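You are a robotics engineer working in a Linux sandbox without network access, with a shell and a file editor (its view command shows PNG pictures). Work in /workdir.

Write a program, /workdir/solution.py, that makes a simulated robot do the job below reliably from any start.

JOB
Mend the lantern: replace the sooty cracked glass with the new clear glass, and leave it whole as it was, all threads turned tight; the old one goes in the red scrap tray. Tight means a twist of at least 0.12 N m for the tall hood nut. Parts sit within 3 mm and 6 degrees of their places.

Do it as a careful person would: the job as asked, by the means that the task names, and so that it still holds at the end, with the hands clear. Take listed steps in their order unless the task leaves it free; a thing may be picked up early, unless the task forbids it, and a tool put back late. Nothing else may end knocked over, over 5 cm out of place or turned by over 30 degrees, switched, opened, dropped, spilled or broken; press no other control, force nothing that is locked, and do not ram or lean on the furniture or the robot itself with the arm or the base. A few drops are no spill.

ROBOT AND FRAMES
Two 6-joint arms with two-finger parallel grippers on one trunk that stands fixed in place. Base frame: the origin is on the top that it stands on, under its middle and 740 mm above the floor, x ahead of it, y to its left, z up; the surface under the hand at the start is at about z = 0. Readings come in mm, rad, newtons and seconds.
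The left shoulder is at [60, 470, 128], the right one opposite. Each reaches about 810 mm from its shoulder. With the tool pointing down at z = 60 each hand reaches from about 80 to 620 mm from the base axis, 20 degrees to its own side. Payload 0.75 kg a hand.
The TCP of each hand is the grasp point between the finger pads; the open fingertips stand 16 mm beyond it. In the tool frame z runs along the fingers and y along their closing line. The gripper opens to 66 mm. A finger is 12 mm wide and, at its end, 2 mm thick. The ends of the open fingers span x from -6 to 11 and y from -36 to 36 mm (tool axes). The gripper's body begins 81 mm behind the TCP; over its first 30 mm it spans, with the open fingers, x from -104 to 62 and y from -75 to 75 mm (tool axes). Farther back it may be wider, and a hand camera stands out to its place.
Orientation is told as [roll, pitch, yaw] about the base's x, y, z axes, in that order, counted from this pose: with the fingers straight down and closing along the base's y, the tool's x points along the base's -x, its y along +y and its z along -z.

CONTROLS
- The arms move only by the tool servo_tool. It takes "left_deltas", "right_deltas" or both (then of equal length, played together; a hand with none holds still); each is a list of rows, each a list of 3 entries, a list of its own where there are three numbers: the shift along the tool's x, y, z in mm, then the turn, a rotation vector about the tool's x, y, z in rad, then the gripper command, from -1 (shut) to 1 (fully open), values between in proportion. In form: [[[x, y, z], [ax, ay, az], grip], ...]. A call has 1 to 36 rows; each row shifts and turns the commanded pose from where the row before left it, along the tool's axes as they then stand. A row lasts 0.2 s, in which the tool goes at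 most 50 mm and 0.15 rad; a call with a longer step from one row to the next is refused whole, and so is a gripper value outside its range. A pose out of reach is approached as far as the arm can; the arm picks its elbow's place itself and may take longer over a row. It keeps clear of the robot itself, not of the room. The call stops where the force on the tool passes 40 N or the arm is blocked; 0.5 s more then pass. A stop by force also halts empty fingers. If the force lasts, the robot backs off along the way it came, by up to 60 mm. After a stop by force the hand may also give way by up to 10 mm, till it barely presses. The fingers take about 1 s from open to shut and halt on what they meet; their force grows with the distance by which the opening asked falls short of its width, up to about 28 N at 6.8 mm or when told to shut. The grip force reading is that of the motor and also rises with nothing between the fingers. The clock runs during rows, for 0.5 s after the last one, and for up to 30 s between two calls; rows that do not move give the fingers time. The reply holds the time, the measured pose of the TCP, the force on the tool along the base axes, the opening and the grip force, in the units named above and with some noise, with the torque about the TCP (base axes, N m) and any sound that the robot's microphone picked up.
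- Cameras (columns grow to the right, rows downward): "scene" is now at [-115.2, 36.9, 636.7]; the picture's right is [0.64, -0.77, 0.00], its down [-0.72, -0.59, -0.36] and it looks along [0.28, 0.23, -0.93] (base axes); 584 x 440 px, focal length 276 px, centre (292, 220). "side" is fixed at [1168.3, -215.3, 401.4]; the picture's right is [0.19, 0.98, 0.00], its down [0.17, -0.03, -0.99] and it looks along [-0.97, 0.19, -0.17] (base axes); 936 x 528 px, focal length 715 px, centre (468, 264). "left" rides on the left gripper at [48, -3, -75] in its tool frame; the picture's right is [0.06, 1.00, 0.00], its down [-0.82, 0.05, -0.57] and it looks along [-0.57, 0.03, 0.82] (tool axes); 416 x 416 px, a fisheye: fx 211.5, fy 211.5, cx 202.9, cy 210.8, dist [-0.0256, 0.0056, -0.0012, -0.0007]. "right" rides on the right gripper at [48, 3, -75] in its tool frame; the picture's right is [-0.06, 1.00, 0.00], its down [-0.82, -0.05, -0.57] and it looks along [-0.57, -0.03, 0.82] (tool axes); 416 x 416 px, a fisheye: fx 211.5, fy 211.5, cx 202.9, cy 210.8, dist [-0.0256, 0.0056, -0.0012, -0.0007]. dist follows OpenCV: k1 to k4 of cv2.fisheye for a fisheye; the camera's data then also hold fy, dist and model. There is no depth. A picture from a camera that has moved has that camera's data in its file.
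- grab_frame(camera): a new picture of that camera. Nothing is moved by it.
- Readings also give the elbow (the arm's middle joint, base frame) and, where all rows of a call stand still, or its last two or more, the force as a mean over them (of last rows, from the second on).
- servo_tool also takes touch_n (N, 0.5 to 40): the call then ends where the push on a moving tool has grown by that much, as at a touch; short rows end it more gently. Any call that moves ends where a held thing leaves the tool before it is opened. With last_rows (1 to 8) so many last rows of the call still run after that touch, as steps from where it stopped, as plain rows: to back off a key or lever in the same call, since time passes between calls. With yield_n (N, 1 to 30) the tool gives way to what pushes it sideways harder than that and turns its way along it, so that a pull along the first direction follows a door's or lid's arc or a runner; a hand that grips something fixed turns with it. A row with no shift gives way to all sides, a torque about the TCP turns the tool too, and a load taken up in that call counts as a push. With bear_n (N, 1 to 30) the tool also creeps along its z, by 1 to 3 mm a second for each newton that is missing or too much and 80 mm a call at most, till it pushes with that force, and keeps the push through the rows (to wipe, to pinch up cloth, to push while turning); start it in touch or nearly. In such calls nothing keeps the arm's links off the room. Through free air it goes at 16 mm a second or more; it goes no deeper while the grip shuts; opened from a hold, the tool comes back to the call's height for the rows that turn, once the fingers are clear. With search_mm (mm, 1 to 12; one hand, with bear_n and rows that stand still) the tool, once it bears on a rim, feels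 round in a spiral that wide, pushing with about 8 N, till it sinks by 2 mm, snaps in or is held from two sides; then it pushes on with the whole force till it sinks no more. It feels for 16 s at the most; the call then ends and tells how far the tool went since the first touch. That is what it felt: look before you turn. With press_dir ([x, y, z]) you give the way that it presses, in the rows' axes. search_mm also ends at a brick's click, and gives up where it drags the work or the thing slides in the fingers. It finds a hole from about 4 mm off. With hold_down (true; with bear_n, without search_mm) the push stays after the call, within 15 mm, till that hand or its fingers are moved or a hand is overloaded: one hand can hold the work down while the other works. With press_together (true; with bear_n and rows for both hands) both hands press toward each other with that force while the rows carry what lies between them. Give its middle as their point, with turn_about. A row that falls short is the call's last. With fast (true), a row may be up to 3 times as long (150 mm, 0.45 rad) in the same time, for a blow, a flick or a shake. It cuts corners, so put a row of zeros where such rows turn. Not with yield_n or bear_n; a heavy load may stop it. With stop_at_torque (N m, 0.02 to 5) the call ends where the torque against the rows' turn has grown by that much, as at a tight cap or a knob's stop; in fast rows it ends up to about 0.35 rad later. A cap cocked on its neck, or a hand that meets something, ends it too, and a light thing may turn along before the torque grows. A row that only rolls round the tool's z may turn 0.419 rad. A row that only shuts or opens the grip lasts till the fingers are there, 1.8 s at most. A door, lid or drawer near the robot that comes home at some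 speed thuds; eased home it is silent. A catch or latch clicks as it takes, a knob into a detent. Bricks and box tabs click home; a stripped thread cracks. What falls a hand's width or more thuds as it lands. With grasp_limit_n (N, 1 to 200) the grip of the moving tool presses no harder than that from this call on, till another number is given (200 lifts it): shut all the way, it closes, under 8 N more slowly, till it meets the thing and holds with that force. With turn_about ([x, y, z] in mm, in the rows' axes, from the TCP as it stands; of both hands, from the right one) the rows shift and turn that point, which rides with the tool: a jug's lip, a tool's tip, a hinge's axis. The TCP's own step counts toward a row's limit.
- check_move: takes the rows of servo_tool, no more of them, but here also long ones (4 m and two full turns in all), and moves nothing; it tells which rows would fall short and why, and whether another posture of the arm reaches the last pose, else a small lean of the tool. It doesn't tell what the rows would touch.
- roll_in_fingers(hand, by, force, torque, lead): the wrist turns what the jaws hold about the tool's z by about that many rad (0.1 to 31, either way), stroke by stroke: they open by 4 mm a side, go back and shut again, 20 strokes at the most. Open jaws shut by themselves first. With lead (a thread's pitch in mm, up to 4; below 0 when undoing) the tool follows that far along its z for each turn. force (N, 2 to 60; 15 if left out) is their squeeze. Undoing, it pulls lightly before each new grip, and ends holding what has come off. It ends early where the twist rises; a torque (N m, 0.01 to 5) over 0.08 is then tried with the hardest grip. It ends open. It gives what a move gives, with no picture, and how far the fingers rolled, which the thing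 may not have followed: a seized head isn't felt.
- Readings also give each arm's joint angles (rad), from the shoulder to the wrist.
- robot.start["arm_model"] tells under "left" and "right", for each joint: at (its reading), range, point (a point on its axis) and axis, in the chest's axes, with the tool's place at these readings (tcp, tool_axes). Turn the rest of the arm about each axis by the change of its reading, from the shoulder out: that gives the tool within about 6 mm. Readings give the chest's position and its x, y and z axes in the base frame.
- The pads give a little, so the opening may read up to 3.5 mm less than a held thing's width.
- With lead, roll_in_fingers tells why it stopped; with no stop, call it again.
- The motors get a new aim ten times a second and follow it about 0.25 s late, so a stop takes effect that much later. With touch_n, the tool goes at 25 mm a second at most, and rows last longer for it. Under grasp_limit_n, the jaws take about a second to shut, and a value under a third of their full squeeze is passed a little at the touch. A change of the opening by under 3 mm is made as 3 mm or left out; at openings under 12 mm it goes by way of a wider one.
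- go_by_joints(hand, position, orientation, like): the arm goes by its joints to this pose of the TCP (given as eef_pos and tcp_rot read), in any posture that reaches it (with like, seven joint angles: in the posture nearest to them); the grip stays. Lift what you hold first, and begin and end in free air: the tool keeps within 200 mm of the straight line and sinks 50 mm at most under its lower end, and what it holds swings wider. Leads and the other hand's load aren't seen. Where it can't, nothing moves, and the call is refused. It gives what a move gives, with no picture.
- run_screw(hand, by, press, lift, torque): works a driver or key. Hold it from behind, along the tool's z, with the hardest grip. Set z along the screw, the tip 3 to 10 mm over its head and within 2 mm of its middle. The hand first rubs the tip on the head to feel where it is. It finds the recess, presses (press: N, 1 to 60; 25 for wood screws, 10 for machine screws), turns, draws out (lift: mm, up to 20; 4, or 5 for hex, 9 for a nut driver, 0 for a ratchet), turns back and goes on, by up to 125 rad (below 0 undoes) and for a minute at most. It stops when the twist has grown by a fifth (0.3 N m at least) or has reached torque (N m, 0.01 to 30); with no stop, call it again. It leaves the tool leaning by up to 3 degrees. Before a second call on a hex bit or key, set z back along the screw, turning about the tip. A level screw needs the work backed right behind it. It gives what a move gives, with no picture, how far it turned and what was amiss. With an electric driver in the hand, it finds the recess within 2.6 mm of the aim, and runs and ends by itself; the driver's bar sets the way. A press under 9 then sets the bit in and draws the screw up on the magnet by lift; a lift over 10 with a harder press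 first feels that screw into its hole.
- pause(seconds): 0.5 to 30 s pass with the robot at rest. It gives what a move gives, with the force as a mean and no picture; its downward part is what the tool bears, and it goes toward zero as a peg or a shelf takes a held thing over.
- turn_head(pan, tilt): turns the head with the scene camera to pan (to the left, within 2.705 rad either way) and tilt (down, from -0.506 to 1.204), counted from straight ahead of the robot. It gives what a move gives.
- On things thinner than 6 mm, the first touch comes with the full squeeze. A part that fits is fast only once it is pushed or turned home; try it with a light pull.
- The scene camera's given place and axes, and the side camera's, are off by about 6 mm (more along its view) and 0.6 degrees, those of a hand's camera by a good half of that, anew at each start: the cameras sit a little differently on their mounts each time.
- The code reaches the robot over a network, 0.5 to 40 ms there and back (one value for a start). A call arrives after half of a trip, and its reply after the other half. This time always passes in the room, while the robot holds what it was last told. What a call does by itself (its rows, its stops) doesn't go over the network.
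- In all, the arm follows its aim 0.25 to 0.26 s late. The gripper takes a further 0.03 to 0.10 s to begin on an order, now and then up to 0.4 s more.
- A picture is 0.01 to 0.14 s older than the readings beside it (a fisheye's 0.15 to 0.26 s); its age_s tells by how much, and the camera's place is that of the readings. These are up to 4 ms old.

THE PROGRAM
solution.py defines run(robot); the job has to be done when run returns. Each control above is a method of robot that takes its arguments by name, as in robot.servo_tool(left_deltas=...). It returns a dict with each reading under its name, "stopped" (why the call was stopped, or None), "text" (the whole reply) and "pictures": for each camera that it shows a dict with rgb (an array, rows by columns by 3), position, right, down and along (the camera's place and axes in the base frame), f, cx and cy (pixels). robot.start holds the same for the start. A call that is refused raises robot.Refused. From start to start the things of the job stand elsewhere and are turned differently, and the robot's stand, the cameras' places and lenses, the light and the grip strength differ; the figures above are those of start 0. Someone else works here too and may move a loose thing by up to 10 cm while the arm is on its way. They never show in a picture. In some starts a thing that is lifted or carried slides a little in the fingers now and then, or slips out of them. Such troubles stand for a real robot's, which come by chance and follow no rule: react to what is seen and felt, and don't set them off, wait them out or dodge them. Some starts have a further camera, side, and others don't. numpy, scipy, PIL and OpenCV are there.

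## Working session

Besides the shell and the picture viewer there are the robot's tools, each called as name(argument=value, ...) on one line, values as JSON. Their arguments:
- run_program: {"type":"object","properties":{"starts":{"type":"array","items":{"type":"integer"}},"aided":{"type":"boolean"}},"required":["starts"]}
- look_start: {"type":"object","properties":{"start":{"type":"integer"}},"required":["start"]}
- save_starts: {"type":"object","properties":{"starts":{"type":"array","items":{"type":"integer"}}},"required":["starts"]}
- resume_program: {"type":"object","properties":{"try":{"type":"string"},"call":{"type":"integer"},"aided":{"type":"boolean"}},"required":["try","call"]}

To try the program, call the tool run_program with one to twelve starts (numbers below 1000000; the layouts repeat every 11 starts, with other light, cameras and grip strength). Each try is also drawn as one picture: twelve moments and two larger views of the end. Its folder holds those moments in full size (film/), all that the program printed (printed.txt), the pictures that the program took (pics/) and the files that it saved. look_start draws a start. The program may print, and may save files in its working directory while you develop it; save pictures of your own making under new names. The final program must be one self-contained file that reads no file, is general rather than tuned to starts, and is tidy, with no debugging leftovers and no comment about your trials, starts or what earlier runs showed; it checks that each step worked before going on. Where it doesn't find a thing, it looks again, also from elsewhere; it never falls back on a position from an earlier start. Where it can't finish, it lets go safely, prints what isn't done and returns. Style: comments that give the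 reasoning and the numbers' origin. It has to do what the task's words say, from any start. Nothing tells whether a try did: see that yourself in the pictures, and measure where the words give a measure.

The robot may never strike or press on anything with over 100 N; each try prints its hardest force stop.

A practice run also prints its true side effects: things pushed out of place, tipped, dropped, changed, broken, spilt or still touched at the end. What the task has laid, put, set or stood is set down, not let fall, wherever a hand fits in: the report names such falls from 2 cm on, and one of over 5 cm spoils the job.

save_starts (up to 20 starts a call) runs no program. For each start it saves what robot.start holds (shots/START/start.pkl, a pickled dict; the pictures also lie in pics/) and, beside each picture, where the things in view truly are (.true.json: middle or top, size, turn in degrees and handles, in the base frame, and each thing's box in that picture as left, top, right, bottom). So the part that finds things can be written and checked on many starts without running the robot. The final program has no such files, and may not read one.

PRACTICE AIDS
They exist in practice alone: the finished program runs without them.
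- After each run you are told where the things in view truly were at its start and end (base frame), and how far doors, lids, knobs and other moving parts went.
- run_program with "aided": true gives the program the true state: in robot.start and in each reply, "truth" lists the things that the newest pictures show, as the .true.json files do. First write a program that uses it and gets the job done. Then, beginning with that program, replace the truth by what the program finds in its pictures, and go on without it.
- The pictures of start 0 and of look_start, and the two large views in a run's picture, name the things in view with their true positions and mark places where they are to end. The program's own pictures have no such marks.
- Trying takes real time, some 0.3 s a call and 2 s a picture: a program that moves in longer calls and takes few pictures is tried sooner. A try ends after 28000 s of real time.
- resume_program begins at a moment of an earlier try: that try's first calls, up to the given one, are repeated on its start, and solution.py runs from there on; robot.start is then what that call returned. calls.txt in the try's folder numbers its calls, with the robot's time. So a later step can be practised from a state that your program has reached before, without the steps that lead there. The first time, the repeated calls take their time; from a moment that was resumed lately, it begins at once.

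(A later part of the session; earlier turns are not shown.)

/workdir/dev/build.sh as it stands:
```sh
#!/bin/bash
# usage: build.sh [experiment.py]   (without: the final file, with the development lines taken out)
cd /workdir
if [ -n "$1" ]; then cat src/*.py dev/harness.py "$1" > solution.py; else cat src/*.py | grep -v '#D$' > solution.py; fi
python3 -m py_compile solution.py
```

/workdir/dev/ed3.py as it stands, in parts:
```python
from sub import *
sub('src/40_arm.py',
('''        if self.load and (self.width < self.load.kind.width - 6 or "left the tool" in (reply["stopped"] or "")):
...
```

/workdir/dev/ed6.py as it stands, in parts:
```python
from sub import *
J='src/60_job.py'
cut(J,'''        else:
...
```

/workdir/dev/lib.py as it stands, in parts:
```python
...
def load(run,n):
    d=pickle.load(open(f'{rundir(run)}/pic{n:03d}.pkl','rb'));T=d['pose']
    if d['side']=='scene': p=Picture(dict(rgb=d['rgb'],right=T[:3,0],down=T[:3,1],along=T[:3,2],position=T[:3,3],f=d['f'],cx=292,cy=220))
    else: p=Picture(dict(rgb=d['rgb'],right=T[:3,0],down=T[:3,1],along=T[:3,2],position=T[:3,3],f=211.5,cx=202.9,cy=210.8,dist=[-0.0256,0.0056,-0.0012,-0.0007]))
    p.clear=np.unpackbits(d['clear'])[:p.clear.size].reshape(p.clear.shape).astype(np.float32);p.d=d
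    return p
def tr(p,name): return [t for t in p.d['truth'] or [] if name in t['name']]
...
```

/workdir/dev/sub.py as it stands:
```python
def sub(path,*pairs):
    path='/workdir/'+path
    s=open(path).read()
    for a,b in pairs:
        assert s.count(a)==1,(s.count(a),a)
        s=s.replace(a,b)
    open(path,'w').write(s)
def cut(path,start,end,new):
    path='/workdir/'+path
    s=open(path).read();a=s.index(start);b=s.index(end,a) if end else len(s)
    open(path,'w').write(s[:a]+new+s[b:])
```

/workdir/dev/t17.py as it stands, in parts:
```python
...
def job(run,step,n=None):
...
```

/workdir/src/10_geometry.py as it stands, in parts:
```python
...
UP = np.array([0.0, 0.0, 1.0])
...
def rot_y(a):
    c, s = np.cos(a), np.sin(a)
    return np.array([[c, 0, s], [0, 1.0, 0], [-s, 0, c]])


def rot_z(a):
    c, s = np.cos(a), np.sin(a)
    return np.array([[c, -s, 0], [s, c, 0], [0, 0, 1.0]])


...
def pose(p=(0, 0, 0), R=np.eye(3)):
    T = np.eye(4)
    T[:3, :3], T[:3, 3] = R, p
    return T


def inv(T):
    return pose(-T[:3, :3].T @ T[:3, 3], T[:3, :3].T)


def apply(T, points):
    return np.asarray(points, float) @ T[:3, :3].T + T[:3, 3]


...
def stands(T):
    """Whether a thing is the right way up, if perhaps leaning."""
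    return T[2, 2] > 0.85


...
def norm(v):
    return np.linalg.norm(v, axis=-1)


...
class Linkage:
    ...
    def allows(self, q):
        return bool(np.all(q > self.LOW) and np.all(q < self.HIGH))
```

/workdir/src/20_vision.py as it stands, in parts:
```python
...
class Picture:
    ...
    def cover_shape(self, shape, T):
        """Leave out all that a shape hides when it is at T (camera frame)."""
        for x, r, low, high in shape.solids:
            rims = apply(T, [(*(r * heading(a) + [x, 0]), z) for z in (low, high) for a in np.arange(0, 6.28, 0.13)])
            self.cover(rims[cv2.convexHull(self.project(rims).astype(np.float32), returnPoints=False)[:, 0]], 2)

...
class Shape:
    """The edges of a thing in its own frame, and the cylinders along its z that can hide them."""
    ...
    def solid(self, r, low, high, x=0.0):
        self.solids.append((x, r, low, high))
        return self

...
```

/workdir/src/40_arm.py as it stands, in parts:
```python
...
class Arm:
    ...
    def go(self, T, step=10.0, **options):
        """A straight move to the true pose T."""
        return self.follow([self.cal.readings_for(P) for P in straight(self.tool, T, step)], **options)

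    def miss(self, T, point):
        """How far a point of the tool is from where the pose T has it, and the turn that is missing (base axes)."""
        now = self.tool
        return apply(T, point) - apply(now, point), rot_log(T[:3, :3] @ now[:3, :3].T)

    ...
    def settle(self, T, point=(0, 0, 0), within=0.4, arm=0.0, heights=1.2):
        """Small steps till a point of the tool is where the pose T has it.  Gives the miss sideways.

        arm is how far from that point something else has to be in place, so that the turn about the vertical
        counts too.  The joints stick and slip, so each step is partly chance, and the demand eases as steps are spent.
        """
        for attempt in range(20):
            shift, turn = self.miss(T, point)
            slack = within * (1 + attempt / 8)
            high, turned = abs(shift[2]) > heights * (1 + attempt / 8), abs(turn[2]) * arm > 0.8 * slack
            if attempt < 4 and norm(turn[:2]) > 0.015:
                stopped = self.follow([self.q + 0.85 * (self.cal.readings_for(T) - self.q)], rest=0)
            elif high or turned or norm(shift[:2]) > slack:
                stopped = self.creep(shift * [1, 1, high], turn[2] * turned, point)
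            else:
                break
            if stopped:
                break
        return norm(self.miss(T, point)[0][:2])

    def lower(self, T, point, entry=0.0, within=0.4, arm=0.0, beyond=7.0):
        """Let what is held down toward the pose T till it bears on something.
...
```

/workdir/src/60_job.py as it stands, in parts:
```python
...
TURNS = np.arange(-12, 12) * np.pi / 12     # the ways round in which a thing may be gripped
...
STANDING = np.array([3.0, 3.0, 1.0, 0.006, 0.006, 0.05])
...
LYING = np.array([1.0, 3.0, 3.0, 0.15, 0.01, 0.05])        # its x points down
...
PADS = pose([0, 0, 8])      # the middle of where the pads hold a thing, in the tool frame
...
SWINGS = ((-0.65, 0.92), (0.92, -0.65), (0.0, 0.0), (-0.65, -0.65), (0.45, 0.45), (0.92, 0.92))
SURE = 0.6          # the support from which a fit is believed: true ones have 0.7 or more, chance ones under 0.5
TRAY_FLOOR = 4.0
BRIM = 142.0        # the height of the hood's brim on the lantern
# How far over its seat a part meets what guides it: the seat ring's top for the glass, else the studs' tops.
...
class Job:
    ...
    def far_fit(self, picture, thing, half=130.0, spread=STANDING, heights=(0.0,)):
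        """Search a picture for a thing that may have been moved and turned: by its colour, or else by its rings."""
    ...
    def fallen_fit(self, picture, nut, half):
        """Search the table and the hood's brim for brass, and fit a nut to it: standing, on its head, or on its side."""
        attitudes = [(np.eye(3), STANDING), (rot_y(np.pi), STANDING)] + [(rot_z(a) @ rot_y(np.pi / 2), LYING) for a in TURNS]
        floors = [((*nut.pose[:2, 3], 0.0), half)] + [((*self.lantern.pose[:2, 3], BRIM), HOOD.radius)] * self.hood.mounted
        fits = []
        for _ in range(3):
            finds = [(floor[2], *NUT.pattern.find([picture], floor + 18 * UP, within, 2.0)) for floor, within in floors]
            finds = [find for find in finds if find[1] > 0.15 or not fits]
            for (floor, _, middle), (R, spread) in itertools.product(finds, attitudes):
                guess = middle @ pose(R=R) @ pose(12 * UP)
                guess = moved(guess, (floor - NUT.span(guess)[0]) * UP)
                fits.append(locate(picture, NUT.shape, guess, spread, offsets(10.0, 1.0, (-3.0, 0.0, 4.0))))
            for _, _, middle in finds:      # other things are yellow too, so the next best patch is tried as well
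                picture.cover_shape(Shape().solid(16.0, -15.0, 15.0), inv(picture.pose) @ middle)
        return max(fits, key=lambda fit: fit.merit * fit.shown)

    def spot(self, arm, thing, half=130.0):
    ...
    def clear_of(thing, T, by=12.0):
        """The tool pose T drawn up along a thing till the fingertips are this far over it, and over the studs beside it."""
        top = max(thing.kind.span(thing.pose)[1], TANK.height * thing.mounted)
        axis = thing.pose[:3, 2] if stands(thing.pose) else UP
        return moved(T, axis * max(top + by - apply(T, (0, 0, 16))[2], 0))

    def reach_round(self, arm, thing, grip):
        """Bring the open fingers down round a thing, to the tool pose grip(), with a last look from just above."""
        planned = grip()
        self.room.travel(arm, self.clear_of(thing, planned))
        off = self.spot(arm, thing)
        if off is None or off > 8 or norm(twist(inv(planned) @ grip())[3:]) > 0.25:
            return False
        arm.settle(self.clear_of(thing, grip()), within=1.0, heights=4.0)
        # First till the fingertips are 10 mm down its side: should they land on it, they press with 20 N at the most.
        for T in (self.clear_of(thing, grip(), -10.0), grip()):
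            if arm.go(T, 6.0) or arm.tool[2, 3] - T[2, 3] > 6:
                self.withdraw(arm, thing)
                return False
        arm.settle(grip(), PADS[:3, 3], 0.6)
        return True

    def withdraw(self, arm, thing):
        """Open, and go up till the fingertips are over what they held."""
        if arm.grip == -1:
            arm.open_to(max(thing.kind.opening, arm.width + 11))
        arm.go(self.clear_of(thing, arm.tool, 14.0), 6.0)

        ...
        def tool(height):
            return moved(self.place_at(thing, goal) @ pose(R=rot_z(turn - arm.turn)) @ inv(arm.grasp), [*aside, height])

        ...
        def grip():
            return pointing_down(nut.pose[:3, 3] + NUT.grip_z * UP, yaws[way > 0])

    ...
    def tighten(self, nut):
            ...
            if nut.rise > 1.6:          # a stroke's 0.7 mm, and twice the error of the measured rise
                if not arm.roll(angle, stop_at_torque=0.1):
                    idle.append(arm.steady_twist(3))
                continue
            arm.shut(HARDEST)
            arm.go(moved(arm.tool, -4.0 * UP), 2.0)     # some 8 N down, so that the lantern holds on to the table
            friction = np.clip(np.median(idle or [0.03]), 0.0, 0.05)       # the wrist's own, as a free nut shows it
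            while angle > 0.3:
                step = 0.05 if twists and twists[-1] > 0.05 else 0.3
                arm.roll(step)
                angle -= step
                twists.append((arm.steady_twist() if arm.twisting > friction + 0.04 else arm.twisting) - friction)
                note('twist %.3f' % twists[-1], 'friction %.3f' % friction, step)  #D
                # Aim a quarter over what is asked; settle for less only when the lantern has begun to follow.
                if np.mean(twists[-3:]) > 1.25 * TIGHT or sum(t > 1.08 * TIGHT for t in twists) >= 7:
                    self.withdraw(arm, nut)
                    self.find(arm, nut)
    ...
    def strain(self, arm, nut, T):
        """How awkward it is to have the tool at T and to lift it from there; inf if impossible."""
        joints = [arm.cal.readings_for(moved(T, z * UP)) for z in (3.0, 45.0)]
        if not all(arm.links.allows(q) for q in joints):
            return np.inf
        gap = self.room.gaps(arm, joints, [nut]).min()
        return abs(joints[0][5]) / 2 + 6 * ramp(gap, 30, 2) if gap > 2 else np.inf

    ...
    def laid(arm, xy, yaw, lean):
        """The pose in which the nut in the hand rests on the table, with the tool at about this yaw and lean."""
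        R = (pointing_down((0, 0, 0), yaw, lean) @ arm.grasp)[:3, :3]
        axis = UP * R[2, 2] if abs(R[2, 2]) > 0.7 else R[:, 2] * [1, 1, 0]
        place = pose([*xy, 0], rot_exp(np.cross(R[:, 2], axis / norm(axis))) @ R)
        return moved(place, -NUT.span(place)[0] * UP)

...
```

```bash
cd /workdir; grep -v -E 'TEXT|twist' runs/019_start39/log.txt | cut -c1-260 | head -90
```

```text
[746 996s p1] near first nut 0.89 0.83 75 [-0.3  0.5  0.7  0.1 -0.5 -6.6] [-272.9 -190.9   26.8]
[746 996s p1] grip first nut 0.04 0.00 0.00
[750 1000s p2] near first nut 0.88 0.83 83 [-0.3 -0.3 -0.1 -0.   0.1 -2.1] [-272.5 -190.9   26.7]
[755 1007s p2] shut p [-271.8 -191.7   27.7] tilt [ 0.  -0.3] roll 0.02 F [ 0.4 -0.2  1.8] tw 0.048 w 0.00 7.40
[760 1012s p3] near first nut 0.00 0.00 82 [12.1  1.5  3.3 -0.1  0.  -0. ] [-282.5 -183.9   30. ]
[760 1012s p3] far first nut 0.56 0.94 97 1.00 [-319.4 -162.1    9. ] [ 0.8 -0.6  0. ] T(335,-412,30 y-33 t0) T(-333,-150,27 y-156 t77)
[763 1023s p4] near first nut 0.00 0.00 74 [ 5.8  2.5  3.3 -0.1  0.  -0. ] [-278.5 -188.9   30. ]
[763 1023s p4] far first nut 0.51 0.72 96 1.00 [-320.3 -161.5    7.8] [ 0.8 -0.6  0. ] T(335,-412,30 y-33 t0) T(-333,-150,27 y-156 t77)
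[766 1036s p5] near first nut 0.00 0.00 87 [ 0.8  2.1  3.3 -0.1  0.  -0. ] [-274.5 -191.9   30. ]
[766 1036s p5] far first nut 0.58 0.89 97 1.00 [-317.9 -164.6   14.1] [ 0.8 -0.6  0. ] T(335,-412,30 y-33 t0) T(-333,-150,27 y-156 t77)
[769 1046s p6] near first nut 0.00 0.00 73 [ 2.2  2.   3.3 -0.1  0.  -0. ] [-275.5 -190.9   30. ]
[769 1046s p6] far first nut 0.53 0.78 96 1.00 [-320.5 -161.2    7.1] [ 0.8 -0.6  0. ] T(335,-412,30 y-33 t0) T(-333,-150,27 y-156 t77)
[772 1060s p7] near first nut 0.05 0.00 75 [11.1 -8.8  3.4 -0.1  0.  -0. ] [-274.8 -176.9   30. ]
[772 1060s p7] far first nut 0.54 0.75 98 1.00 [-318.7 -164.    10.7] [ 0.8 -0.6 -0. ] T(335,-412,30 y-33 t0) T(-333,-150,27 y-156 t77)
[775 1072s p8] near first nut 0.24 0.67 80 [ -3.8 -11.9   3.4  -0.1   0.    0. ] [-261.7 -184.6   30.1]
[775 1072s p8] far first nut 0.44 0.58 64 0.65 [-319.5 -163.    10. ] [ 0.8 -0.6  0. ] T(335,-412,30 y-33 t0) T(-333,-150,27 y-156 t77)
[778 1084s p9] near first nut 0.00 0.00 75 [-10.3   5.5   3.3  -0.1   0.   -0. ] [-268.5 -201.9   30. ]
[778 1084s p9] far first nut 0.44 0.83 79 1.00 [-320.9 -159.3   26.4] [ 0. -0.  1.] T(335,-412,30 y-33 t0) T(-333,-150,27 y-156 t77)
[781 1095s p10] near first nut 0.00 0.00 74 [-8.2 -8.8  3.3 -0.1  0.  -0. ] [-260.5 -189.9   30. ]
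[781 1095s p10] far first nut 0.47 0.83 74 1.00 [-323.5 -159.7   26.4] [-0.  0.  1.] T(335,-412,30 y-33 t0) T(-333,-150,27 y-156 t77)
[784 1108s p11] near first nut 0.00 0.00 61 [ 4.5  4.   3.3 -0.1  0.  -0. ] [-278.5 -190.9   30. ]
[784 1108s p11] far first nut 0.52 0.80 99 1.00 [-320.7 -162.     7.5] [ 0.8 -0.6  0. ] T(335,-412,30 y-33 t0) T(-333,-150,27 y-156 t77)
[787 1120s p12] near first nut 0.00 0.00 0 [-6.5 11.7  3.3 -0.1  0.  -0. ] [-275.5 -203.9   30. ]
[787 1120s p12] far first nut 0.02 0.00 44 0.43 [-290.  -318.5   11. ] [-0.9  0.5  0. ] T(335,-412,30 y-33 t0) T(-333,-150,27 y-156 t77)
[790 1132s p13] near first nut 0.00 0.00 0 [-6.5 11.7  3.3 -0.1  0.  -0. ] [-275.5 -203.9   30. ]
[790 1132s p13] far first nut 0.16 0.17 37 0.38 [-147.8 -164.4   11. ] [-0.9 -0.4  0. ] T(335,-412,30 y-33 t0) T(-333,-150,27 y-156 t77)
[793 1145s p14] near first nut 0.00 0.00 74 [-12.6   3.5   3.3  -0.1   0.   -0. ] [-265.5 -201.9   30. ]
[793 1145s p14] far first nut 0.44 0.67 75 0.77 [-319.9 -163.     6.3] [ 0.8 -0.7  0. ] T(335,-412,30 y-33 t0) T(-333,-150,27 y-156 t77)
[796 1159s p15] near first nut 0.16 0.08 86 [ -0.7 -12.7   3.4  -0.1   0.    0. ] [-263.4 -181.9   30. ]
[796 1159s p15] far first nut 0.69 0.73 102 1.00 [-345.7 -153.6   10.9] [-0.9  0.5 -0. ] T(335,-412,30 y-33 t0) T(-333,-150,27 y-156 t77)
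[797 1167s p15] rescue first nut [-345.7 -153.6   10.9] [-0.9  0.5 -0. ] 5.09 0.00 0.00 0.00 T(335,-412,30 y-33 t0) T(-333,-150,27 y-156 t77)
[800 1171s p16] near first nut 0.39 0.27 102 [ -2.3 -10.4  -1.4   0.1  -9.1   0.1] [-339.6 -145.1   13.2]
[800 1171s p16] far first nut 0.49 0.75 74 1.00 [-322.7 -158.9   23.5] [ 0. -0.  1.] T(335,-412,30 y-33 t0) T(-333,-150,27 y-156 t77)
[803 1183s p17] near first nut 0.35 0.50 102 [-8.6  4.4  1.3  7.7 -6.9 -0.1] [-349.  -156.8   19.5]
[803 1183s p17] far first nut 0.41 0.83 73 1.00 [-324.1 -158.8   26.5] [ 0. -0.  1.] T(335,-412,30 y-33 t0) T(-333,-150,27 y-156 t77)
[806 1193s p18] near first nut 0.55 0.55 102 [  7.1  -6.7 -13.5   9.3  11.3  -0.2] [-330.7 -154.1    3.9]
[806 1193s p18] far first nut 0.52 0.85 98 1.00 [-319.8 -162.8   10.5] [ 0.8 -0.6  0. ] T(335,-412,30 y-33 t0) T(-333,-150,27 y-156 t77)
[809 1206s p19] near first nut 0.56 0.55 102 [  8.3  -7.4 -13.2   8.5  12.9   0. ] [-330.6 -153.4    2.7]
[809 1206s p19] far first nut 0.51 0.72 96 1.00 [-320.5 -161.     6.7] [ 0.8 -0.6  0. ] T(335,-412,30 y-33 t0) T(-333,-150,27 y-156 t77)
[812 1218s p20] near first nut 0.29 0.32 78 [-4.1 11.2  1.2  6.5  4.6  0.3] [-352.1 -162.9   15.1]
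[812 1218s p20] far first nut 0.54 0.83 74 1.00 [-334.  -162.1   29.7] [ 0. -0.  1.] T(335,-412,30 y-33 t0) T(-333,-150,27 y-156 t77)
[815 1233s p21] near first nut 0.47 0.64 102 [ 1.7 -2.8 -0.3  2.6 -8.7  0.1] [-344.2 -151.3    9.3]
[815 1233s p21] far first nut 0.46 0.75 81 1.00 [-324.5 -161.6   25.6] [ 0. -0.  1.] T(335,-412,30 y-33 t0) T(-333,-150,27 y-156 t77)
[818 1243s p22] near first nut 0.28 0.45 100 [11.8  1.9  5.1  3.4 -3.2 -0. ] [-351.1 -152.9   -0.9]
[818 1243s p22] far first nut 0.51 0.50 80 1.00 [-324.3 -164.2    7.5] [ 0.7 -0.7  0. ] T(335,-412,30 y-33 t0) T(-333,-150,27 y-156 t77)
[821 1257s p23] near first nut 0.45 0.36 102 [  6.5  -6.5 -13.7   8.4  12.1  -0. ] [-330.6 -154.4    4.4]
[821 1257s p23] far first nut 0.51 0.82 86 0.88 [-320.6 -161.7    8.1] [ 0.8 -0.6  0. ] T(335,-412,30 y-33 t0) T(-333,-150,27 y-156 t77)
[824 1268s p24] near first nut 0.47 0.27 78 [ -2.4  -2.4 -12.4   7.9   0.6   0. ] [-333.7 -157.4   13.3]
[824 1268s p24] far first nut 0.58 0.73 71 1.00 [-321.4 -161.2    8. ] [ 0.8 -0.6  0. ] T(335,-412,30 y-33 t0) T(-333,-150,27 y-156 t77)
[827 1282s p25] near first nut 0.52 0.55 101 [  6.7  -7.2 -13.7  10.4  13.   -0.1] [-330.2 -153.7    4.3]
[827 1282s p25] far first nut 0.47 0.83 96 1.00 [-320.4 -161.7    7.2] [ 0.8 -0.6  0. ] T(335,-412,30 y-33 t0) T(-333,-150,27 y-156 t77)
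[830 1292s p26] near first nut 0.31 0.17 26 [ 7.1 13.2 -5.1  2.  -4.   0. ] [-347.5 -167.7    3.8]
[830 1292s p26] far first nut 0.36 0.42 39 0.38 [-350.8 -264.8   14.7] [-0.  1.  0.] T(335,-412,30 y-33 t0) T(-333,-150,27 y-156 t77)
[833 1305s p27] near first nut 0.00 0.00 1 [  3.  -13.4   0.4   0.   -0.    0. ] [-339.7 -141.6    7.9]
[833 1305s p27] far first nut 0.02 0.00 82 0.83 [-270.2 -183.9    8. ] [ 0.2 -1.   0. ] T(335,-412,30 y-33 t0) T(-333,-150,27 y-156 t77)
[836 1319s p28] near first nut 0.23 0.27 79 [ 6.1  0.3  5.5 -0.1 -1.1  0. ] [-350.7 -151.3    4.8]
[836 1319s p28] far first nut 0.48 0.82 85 1.00 [-321.8 -161.4    5.6] [ 0.8 -0.6  0. ] T(335,-412,30 y-33 t0) T(-333,-150,27 y-156 t77)
[839 1335s p29] near first nut 0.53 0.55 102 [ 3.7 -2.5  0.6  0.9 -4.2 -0.1] [-345.  -151.1    7.3]
[839 1335s p29] far first nut 0.45 0.59 102 1.00 [-345.  -151.2    7.4] [-0.9  0.5  0. ] T(335,-412,30 y-33 t0) T(-333,-150,27 y-156 t77)
[842 1347s p30] near first nut 0.58 0.64 97 [-1.8  1.4  0.2 -1.5 -2.2 -0.1] [-346.5 -154.8   12.8]
[842 1347s p30] far first nut 0.60 0.75 98 1.00 [-319.6 -167.3   15.2] [ 0.8 -0.5 -0. ] T(335,-412,30 y-33 t0) T(-333,-150,27 y-156 t77)
[845 1361s p31] near first nut 0.54 0.64 102 [  6.9  -7.  -13.4   9.3  12.3  -0. ] [-330.6 -153.7    4. ]
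[845 1361s p31] far first nut 0.57 0.89 96 1.00 [-320.6 -161.4    7.6] [ 0.8 -0.6  0. ] T(335,-412,30 y-33 t0) T(-333,-150,27 y-156 t77)
[848 1371s p32] near first nut 0.60 0.41 102 [ -0.6 -12.   -0.7  10.5  -5.1   0.1] [-339.4 -143.4   11.6]
[848 1371s p32] far first nut 0.59 0.77 101 1.00 [-318.3 -156.5    7.7] [ 0.7 -0.7 -0. ] T(335,-412,30 y-33 t0) T(-333,-150,27 y-156 t77)
[851 1385s p33] near first nut 0.50 0.50 101 [  6.3  -6.8 -14.2   9.   13.   -0. ] [-330.  -154.3    4.7]
[851 1385s p33] far first nut 0.54 0.83 96 1.00 [-320.1 -161.9    8.1] [ 0.8 -0.6  0. ] T(335,-412,30 y-33 t0) T(-333,-150,27 y-156 t77)
[854 1398s p34] near first nut 0.46 0.45 102 [  7.8  -6.5 -12.6   9.3  14.5   0.1] [-331.6 -153.8    3.2]
[854 1398s p34] far first nut 0.66 1.00 97 1.00 [-319.4 -163.4   10.1] [ 0.8 -0.6  0. ] T(335,-412,30 y-33 t0) T(-333,-150,27 y-156 t77)
[855 1407s p34] rescue first nut [-319.4 -163.4   10.1] [ 0.8 -0.6  0. ] 5.03 -3.14 0.00 0.00 T(335,-412,30 y-33 t0) T(-333,-150,27 y-156 t77)
[858 1412s p35] near first nut 0.93 0.78 96 [  1.6   1.   -1.6   2.3 -12.1  -6.4] [-320.1 -161.6    8.5]
[870 1424s p35] shut p [-328.8 -155.    16.5] tilt [-0.5  0.2] roll -0.03 F [ 1.2 -0.8 -1.2] tw 0.011 w 20.00 8.60
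[873 1427s p36]   held first nut 0.97 62 [-0.2 -0.3 -0.4  1.1 -0.   0. ] 20.00
[876 1431s p37]   held first nut 0.95 62 [ 0.3  0.1 -0.2 -0.2 -0.1 -0. ] 20.00
[888 1440s p37]   steered [-1.4 -0.3 -2.3] [0.2 0.3 0.5]
[896 1445s p37]   trace 0.0 0.2 -22.9 1 | -0.5 0.2 -22.7 2 | -0.2 -1.6 -21.9 3 | -2.7 1.6 -17.6 -0 | -0.5 -0.2 -15.2 2 | 1.0 0.0 -14.0 0 | -1.2 0.4 -11.6 1 | 0.7 -0.7 -11.2 2 | 0.3 1.1 -9.2 2 | -0.3 0.1 -7.4 2 | -0.0 -0.2 -6.0 3 | -1.4 -0.3 -2.3 2 | -1.1 -0.6 
[896 1445s p37] laid -5.2 p [-220.6 -149.8   16.3] tilt [ 0.1 14. ] roll 0.97 F [-2.7  2.   5.7] tw -0.031 w 20.00 8.20
[901 1452s p38] near first nut 0.70 0.70 98 [-0.1 -0.6  0.8 -0.8  0.2 -0.1] [-221.3 -158.8    6. ]
[901 1452s p38] far first nut 0.70 0.70 98 1.00 [-221.3 -159.     6.6] [-0. -1. -0.] T(335,-412,30 y-33 t0) T(-223,-142,25 y179 t90)
[902 1463s p38] rescue first nut [-221.3 -159.     6.6] [-0. -1. -0.] 0.62 0.00 -0.65 0.92 T(335,-412,30 y-33 t0) T(-223,-142,25 y179 t90)
[905 1470s p39] near first nut 0.79 0.91 101 [ 5.2  1.  -2.   0.7  5.3 -0. ] [-220.6 -156.9    1.4]
[913 1478s p39] STOP servo_tool {} stopped in row 1 (right hand): the force on the tool passed its limit at 47 N (the readings are from after the stop); the commanded pose is now the me
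[914 1480s p39] shut p [-221.6 -158.    11.6] tilt [ 0.7 35.3] roll -1.26 F [-0.1  0.2  0.5] tw 0.039 w 20.00 8.70
[917 1484s p40]   held first nut 0.81 63 [ 0.2 -1.4 -0.6 -0.1  1.3  0. ] 20.00
[920 1492s p41]   held first nut 0.83 66 [ 1.5  0.6 -0.4 -1.3  0.5  0. ] 20.00
[932 1501s p41]   steered [ 1.2  0.5 -2.4] [0.3 0.1 0. ]
[939 1506s p41]   trace 0.7 -0.3 -22.4 -1 | -0.5 1.3 -18.5 2 | 1.1 0.1 -18.2 1 | 0.6 0.0 -15.6 -3 | -0.5 -0.2 -14.8 2 | -0.8 0.0 -12.7 2 | 0.4 -0.5 -11.6 2 | 0.1 -0.6 -8.8 2 | -0.7 -0.2 -7.1 1 | -0.9 -0.2 -5.0 1 | 0.2 0.3 -3.9 2 | 1.2 0.5 -2.4 2 | 2.1 0.6 -1.1
[939 1506s p41] laid -5.0 p [-228.6 -168.4   25.8] tilt [24.1 43. ] roll 2.38 F [ 1.7 -2.4  1.8] tw -0.020 w 20.00 8.80
[944 1514s p42] near first nut 0.93 0.83 75 [-5.5  2.   1.7  0.3 -0.1 -0.7] [-227.4 -161.4   26.7]
[944 1514s p42] far first nut 0.91 0.83 76 1.00 [-226.1 -162.8   33. ] [ 0. -0.  1.] T(335,-412,30 y-33 t0) T(-228,-159,30 y-97 t0)
```

View /workdir/runs/019_start39/film.png

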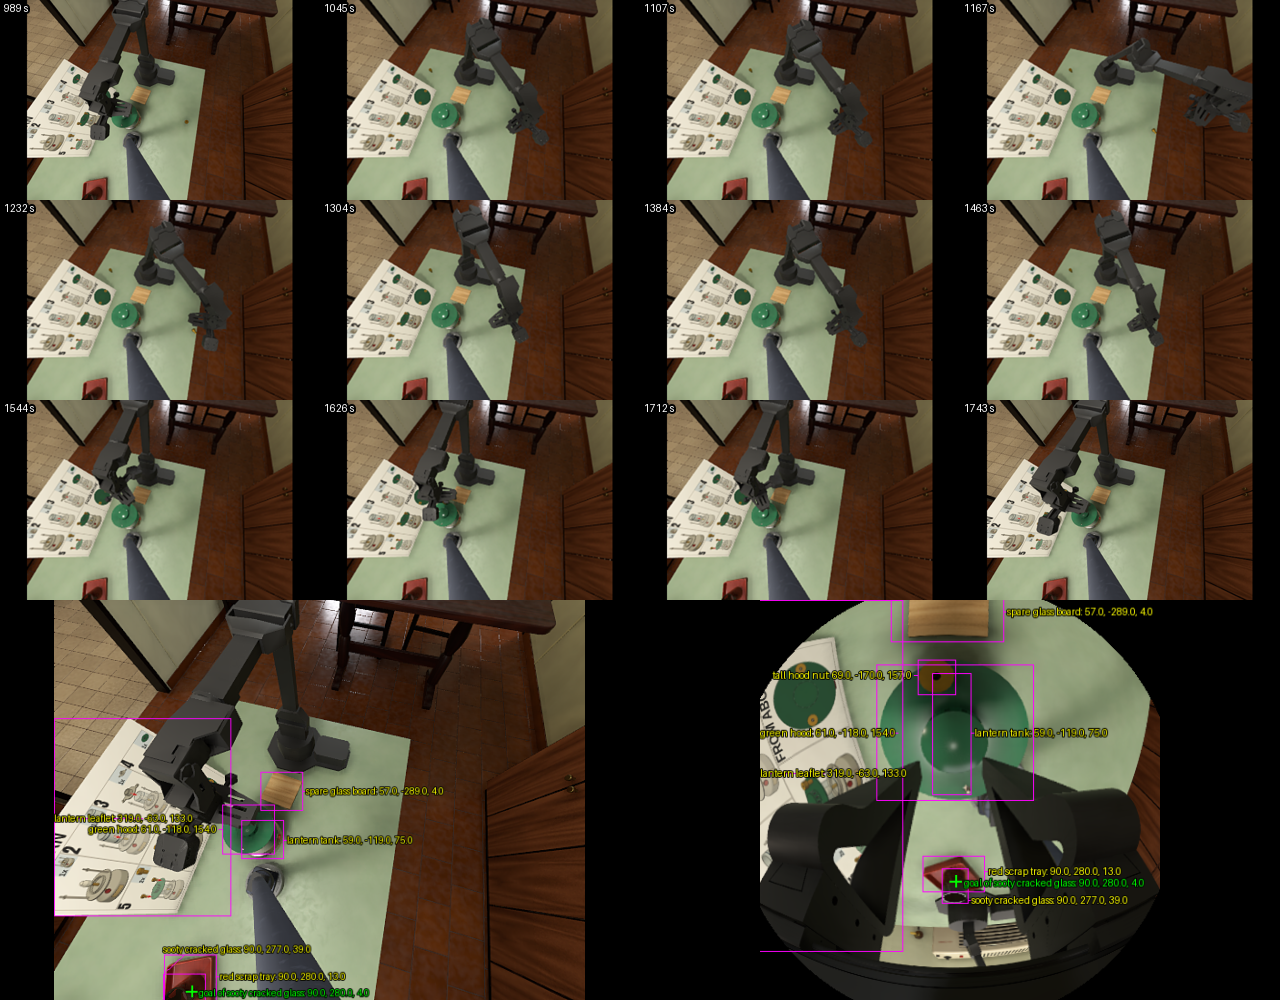

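```bash
cd /workdir; grep -v -E 'TEXT' runs/019_start39/log.txt | sed -n '91,400p' | awk '/twist/{printf "%s(%s) ",$5,$8; next}{print ""; print}' | grep -v '^$' | cut -c1-250 | head -60
```

```text
[944 1514s p42] grip first nut 0.04 0.00 0.00
[948 1527s p43] near first nut 0.89 0.75 81 [ 0.6 -0.1 -3.3 -0.   0.2 11.6] [-226.5 -162.3   29.7]
[955 1534s p43] shut p [-227.1 -161.6   31.8] tilt [-0.2  0.2] roll -0.21 F [ 3.2 -3.7  0.4] tw -0.060 w 20.30 7.80
[958 1538s p44]   held first nut 0.89 53 [ 1.9 -0.1 -3.5 -0.5  0.6  0. ] 20.30
[961 1545s p45]   held first nut 0.89 53 [-0.1 -0.   0.1  0.3  0.1  0. ] 20.30
[961 1545s p45] near lantern 0.87 0.57 140 [ 0.1  0.1 -0.  -0.3 -0.1 -0. ] [  59.4 -112.7  149.3]
[967 1550s p45]   steered [-0.1  0.3 -8.8] [ 0.2  0.1 -0. ]
[972 1554s p45]   trace 0.2 0.7 -13.5 2 | -0.8 0.8 -11.3 3 | -0.9 -0.2 -9.5 4 | 0.1 0.3 -6.8 0 | 0.1 0.3 -5.7 -0 | -0.6 0.4 -4.1 2 | -0.7 0.4 -4.1 11
[972 1554s p45] lowered 4.1 p [  70.1 -162.5  181.9] tilt [ 0.1 -2.2] roll -2.70 F [0.6 2.5 5.6] tw -0.000 w 20.00 8.10
[974 1555s p46]   held first nut 0.81 52 [ 0.9 -0.2 -0.5 -0.2  0.7 -0. ] 20.00
[974 1555s p46] held rise 3.38 0.88 107 149.37 0.39 T(335,-412,30 y-33 t0) T(69,-165,177 y-9 t0)
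[977 1560s p47]   held first nut 0.90 51 [-0.3 -0.   0.4  0.8  0.2 -0. ] 20.00
[977 1560s p47] held rise 5.96 1.00 82 149.53 3.06 T(335,-412,30 y-33 t0) T(69,-165,176 y45 t0)
[981 1564s p48]   held first nut 0.86 51 [-0.5 -0.  -0.9 -0.4 -2.   0. ] 20.00
[981 1564s p48] held rise 5.28 1.00 86 152.73 0.53 T(335,-412,30 y-33 t0) T(69,-167,182 y45 t3)
[982 1566s p48] ON
[986 1572s p49] near lantern 0.71 0.54 202 [ 4.   1.2  0.  -0.5 -0.8 -0.4] [  61.3 -116.4  149.4]
[986 1572s p49]   own first nut 0.80 84 [ 1.  -0.9  3.1  0.2  0.2 -0. ]
[991 1577s p49] gripped first nut miss 0.38 rise 3.09 w 20.30 T(335,-412,30 y-33 t0) T(69,-169,176 y45 t0) T(58,-118,149 y-79 t0)
[998 1588s p50] near lantern 0.84 0.73 186 [ 0.9  0.1 -0.   0.3  0.8 -0.7] [  61.5 -117.2  149.4]
[998 1588s p50]   own first nut 0.80 84 [ 0.1 -0.1  2.8  0.2 -0.1 -0. ]
[1002 1592s p50] gripped first nut miss 0.55 rise 2.78 w 20.80 T(335,-412,30 y-33 t0) T(70,-170,175 y94 t0) T(58,-119,149 y-79 t0)
[1009 1604s p51] near lantern 0.85 0.73 182 [ 0.7  0.6 -0.1 -0.2 -0.3 -1. ] [  62.2 -117.8  149.3]
[1009 1604s p51]   own first nut 0.74 82 [ 0.3 -0.2  2.1  0.2 -0.  -0. ]
[1010 1606s p51] gripped first nut miss 0.33 rise 2.06 w 21.30 T(335,-412,30 y-33 t0) T(69,-171,175 y143 t0) T(59,-120,149 y-80 t0)
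[1017 1616s p52] near lantern 0.86 0.76 181 [ 0.2 -0.  -0.1 -0.   0.2 -0.3] [  62.2 -118.   149.1]
[1017 1616s p52]   own first nut 0.77 83 [ 0.2 -0.2  1.6  0.2  0.1 -0. ]
[1018 1618s p52] gripped first nut miss 0.44 rise 1.59 w 21.60 T(335,-412,30 y-33 t0) T(69,-171,174 y-166 t0) T(59,-120,149 y-81 t0)
-0.039(0.30) -0.011(0.30) 0.001(0.30) 0.001(0.30) -0.009(0.30) -0.029(0.30) 0.011(0.30) -0.041(0.30) -0.029(0.30) -0.042(0.30) -0.051(0.30) 0.009(0.30) -0.010(0.30) 0.011(0.30) -0.019(0.30) 0.008(0.30) -0.038(0.30) -0.038(0.30) 
[1042 1639s p53] near lantern 0.86 0.76 170 [-0.1 -0.1 -0.  -0.1 -0.1 -0. ] [  62.1 -117.9  149.1]
[1042 1639s p53]   own first nut 0.82 83 [ 0.3 -0.3  0.8  0.2  0.1  0. ]
[1044 1642s p53] gripped first nut miss 0.37 rise 0.76 w 21.60 T(335,-412,30 y-33 t0) T(69,-170,173 y-115 t0) T(59,-119,149 y-81 t0)
-0.062(0.30) -0.023(0.30) -0.024(0.30) 0.016(0.30) -0.044(0.30) -0.004(0.30) -0.004(0.30) 0.006(0.30) 0.020(0.30) -0.014(0.30) 0.005(0.30) -0.005(0.30) 0.015(0.30) -0.024(0.30) 0.001(0.30) -0.013(0.30) -0.024(0.30) 0.005(0.30) 
[1078 1673s p54] near lantern 0.87 0.77 167 [-0.3  0.3  0.1  0.   0.  -0. ] [  62.3 -117.5  149.2]
[1078 1673s p54]   own first nut 0.82 83 [ 0.2 -0.2  0.2  0.2  0.1  0. ]
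[1083 1677s p54] gripped first nut miss 0.23 rise 0.18 w 21.30 T(335,-412,30 y-33 t0) T(69,-170,173 y-63 t0) T(59,-119,149 y-81 t0)
-0.033(0.30) -0.004(0.30) -0.044(0.30) 0.015(0.30) 0.025(0.30) 0.001(0.30) 0.035(0.30) -0.024(0.30) -0.004(0.30) -0.016(0.30) -0.013(0.30) -0.024(0.30) 0.024(0.30) -0.024(0.30) -0.003(0.30) -0.012(0.30) -0.044(0.30) -0.013(0.30) 
[1112 1703s p55] near lantern 0.86 0.76 164 [-0.2  0.1 -0.  -0.1 -0.   0. ] [  62.4 -117.3  149.2]
[1112 1703s p55]   own first nut 0.81 83 [ 0.3 -0.3 -0.6  0.3  0.1 -0. ]
[1117 1708s p55] gripped first nut miss 0.06 rise -0.65 w 20.30 T(335,-412,30 y-33 t0) T(69,-170,172 y0 t0) T(59,-119,149 y-81 t0)
0.051(0.30) 0.036(0.05) 0.187(0.30) 0.206(0.05) 0.166(0.05) 
[1149 1743s p56] near lantern 0.88 0.74 201 [-0.3 -0.6 -0.   0.7  0.1 -0.1] [  61.8 -117.1  149.2]
[1149 1743s p56]   own first nut 0.96 57 [ 0.  -0.1  0.7 -0.  -0.   0. ]
[1149 1743s p56] TIGHT first nut 0.72 T(335,-412,30 y-33 t0) T(69,-170,172 y-42 t0) T(59,-119,149 y-81 t0)
```

```bash
cd /workdir/dev; python3 - <<'E'
from sub import *
J='src/60_job.py'
sub(J,('''        attitudes = [(np.eye(3), STANDING), (rot_y(np.pi), STANDING)] + [(rot_z(a) @ rot_y(np.pi / 2), LYING) for a in TURNS]
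''','''        # On its side it balances on its head's knurl, or its shank's end has sunk by 4.5 mm in 18.
        attitudes = [(np.eye(3), STANDING), (rot_y(np.pi), STANDING)]
        attitudes += [(rot_z(turn) @ rot_y(np.pi / 2 - slant), LYING) for turn in TURNS for slant in (0.0, 0.245)]
'''),
('''            for _, _, middle in finds:      # other things are yellow too, so the next best patch is tried as well
                picture.cover_shape(Shape().solid(16.0, -15.0, 15.0), inv(picture.pose) @ middle)
        return max(fits, key=lambda fit: fit.merit * fit.shown)
''','''            best = max(fits, key=lambda fit: fit.merit * fit.shown)
            if best.support * best.shown > 0.75:
                break
            for _, _, middle in finds:      # other things are yellow too, so the next best patch is tried as well
                picture.cover_shape(Shape().solid(16.0, -15.0, 15.0), inv(picture.pose) @ middle)
        return best
'''),
('''        for T in (self.clear_of(thing, grip(), -10.0), grip()):
            if arm.go(T, 6.0) or arm.tool[2, 3] - T[2, 3] > 6:
                self.withdraw(arm, thing)
                return False
        arm.settle(grip(), PADS[:3, 3], 0.6)
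        return True
''','''        for T in [self.clear_of(thing, grip(), -10.0)] + [grip()] * bool(stands(thing.pose)):
            if arm.go(T, 6.0) or arm.tool[2, 3] - T[2, 3] > 6:
                self.withdraw(arm, thing)
                return False
        if stands(thing.pose):
            arm.settle(grip(), PADS[:3, 3], 0.6)
        else:       # the fingertips end so near to what it lies on that they have to feel their way
            arm.lower(grip(), PADS[:3, 3], within=0.8, beyond=0.0)
        return True
'''),
('step = 0.05 if twists and twists[-1] > 0.05 else 0.3','step = 0.05 if max(twists[-2:], default=0) > 0.05 else 0.25'))
sub('src/40_arm.py',('''        for attempt in range(20):
            shift, turn = self.miss(T, point)''','''        force = self.force
        for attempt in range(20):
            shift, turn = self.miss(T, point)'''),
('''            if stopped:
                break
        return norm(self.miss(T, point)[0][:2])''','''            if stopped or norm(self.force - force) > 18:        # more than friction: something is in the way
                break
        return norm(self.miss(T, point)[0][:2])'''))
E
cat > g9.py <<'E'
from t17 import *
import time
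j=job('017_33',7)
for r,ns,k in (('019_39',(3,4,5,6,7,8,9,10,11,14,15,16,20,38,42),0),):
  for n in ns:
    p=load(r,n)
    for th in j.room.things: th.pose,th.mounted,th.rise,th.rest=p.d['things'][th.name]
    nut=j.nuts[k]
    t0=time.time();f=j.far_fit(p,nut);c=apply(f.place,(0,0,-15))
    t=min(tr(p,'nut') or [dict(centre=[0,0,0],tilt=-1)],key=lambda t:norm(c-t['centre']))
    print(r,n,'tilt %d/%.1f'%(t['tilt'],np.degrees(np.arccos(f.place[2,2]))),'sup %.2f %d %.2f'%(f.support,f.seen,f.shown),(c-t['centre']).round(1),f.place[:3,2],'dist %.0f'%norm(f.pose[:3,3]),'%.1fs'%(time.time()-t0),flush=True)
E
python3 g9.py
```

```text
019_39 3 tilt 77/76.5 sup 0.84 94 1.00 [ 1.2 -3.1 -2.5] [ 0.78 -0.58  0.23] dist 199 8.9s
019_39 4 tilt 77/76.7 sup 0.88 95 1.00 [ 1.  -2.6 -4.3] [ 0.77 -0.59  0.23] dist 184 8.8s
019_39 5 tilt 77/75.9 sup 0.84 92 1.00 [ 1.6 -3.9 -1.2] [ 0.77 -0.59  0.24] dist 274 9.0s
019_39 6 tilt 77/77.0 sup 0.93 96 1.00 [ 0.8 -2.4 -4.5] [ 0.78 -0.59  0.23] dist 193 7.4s
019_39 7 tilt 77/76.8 sup 0.83 96 1.00 [ 1.4 -4.  -1.3] [ 0.77 -0.6   0.23] dist 225 7.1s
019_39 8 tilt 77/77.6 sup 0.93 61 0.64 [ 1.5 -2.8 -3.5] [ 0.77 -0.6   0.21] dist 187 19.0s
019_39 9 tilt 77/75.7 sup 0.90 97 1.00 [ 2.8 -3.5  2.6] [ 0.77 -0.59  0.25] dist 227 8.2s
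019_39 10 tilt 77/76.4 sup 0.87 99 1.00 [ 1.3 -3.4 -1.2] [ 0.77 -0.59  0.23] dist 222 8.6s
019_39 11 tilt 77/76.8 sup 0.96 97 1.00 [ 0.9 -3.1 -4.1] [ 0.77 -0.59  0.23] dist 200 5.9s
019_39 14 tilt 77/76.9 sup 0.86 74 0.77 [ 1.2 -2.7 -3. ] [ 0.78 -0.59  0.23] dist 173 15.8s
019_39 15 tilt 77/76.4 sup 0.72 98 1.00 [ 1.4 -3.9 -3.6] [ 0.76 -0.6   0.24] dist 305 18.8s
019_39 16 tilt 77/77.0 sup 0.89 96 1.00 [ 1.6 -2.9 -3.8] [ 0.77 -0.59  0.23] dist 128 7.6s
019_39 20 tilt 77/76.9 sup 0.68 98 1.00 [ 1.6 -3.2 -4.7] [ 0.77 -0.59  0.23] dist 215 14.1s
019_39 38 tilt 90/90.2 sup 0.70 98 1.00 [ 1.8 -2.  -3.3] [-0. -1. -0.] dist 169 19.0s
019_39 42 tilt 0/0.3 sup 0.91 76 1.00 [ 1.8 -3.8  3. ] [ 0. -0.  1.] dist 158 8.5s
```

```bash
cd /workdir/dev; python3 - <<'E'
from sub import *
J='src/60_job.py'
sub(J,('''        # On its side it balances on its head's knurl, or its shank's end has sunk by 4.5 mm in 18.
''',''),('for slant in (0.0, 0.245)]','for slant in (0.0, SLANT)]'),
('''TRAY_FLOOR = 4.0
''','''SLANT = 0.235       # a nut on its side balances on its head, or slants by this much with its shank's end down
TRAY_FLOOR = 4.0
'''),
('''        if not all(arm.links.allows(q) for q in joints):
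            return np.inf
''','''        if not all(arm.links.allows(q) for q in joints) or not np.min(SWINGS) - 0.06 < -np.arcsin(T[2, 0]) < np.max(SWINGS) + 0.06:
            return np.inf
'''),
('''        axis = UP * R[2, 2] if abs(R[2, 2]) > 0.7 else R[:, 2] * [1, 1, 0]
''','''        axis = UP * R[2, 2] if abs(R[2, 2]) > 0.7 else np.r_[R[:2, 2], np.clip(R[2, 2], 0, SLANT)]
'''))
E
./build.sh dev/all.py; cat all.py
```

```text
def run(robot): drive(robot)
```

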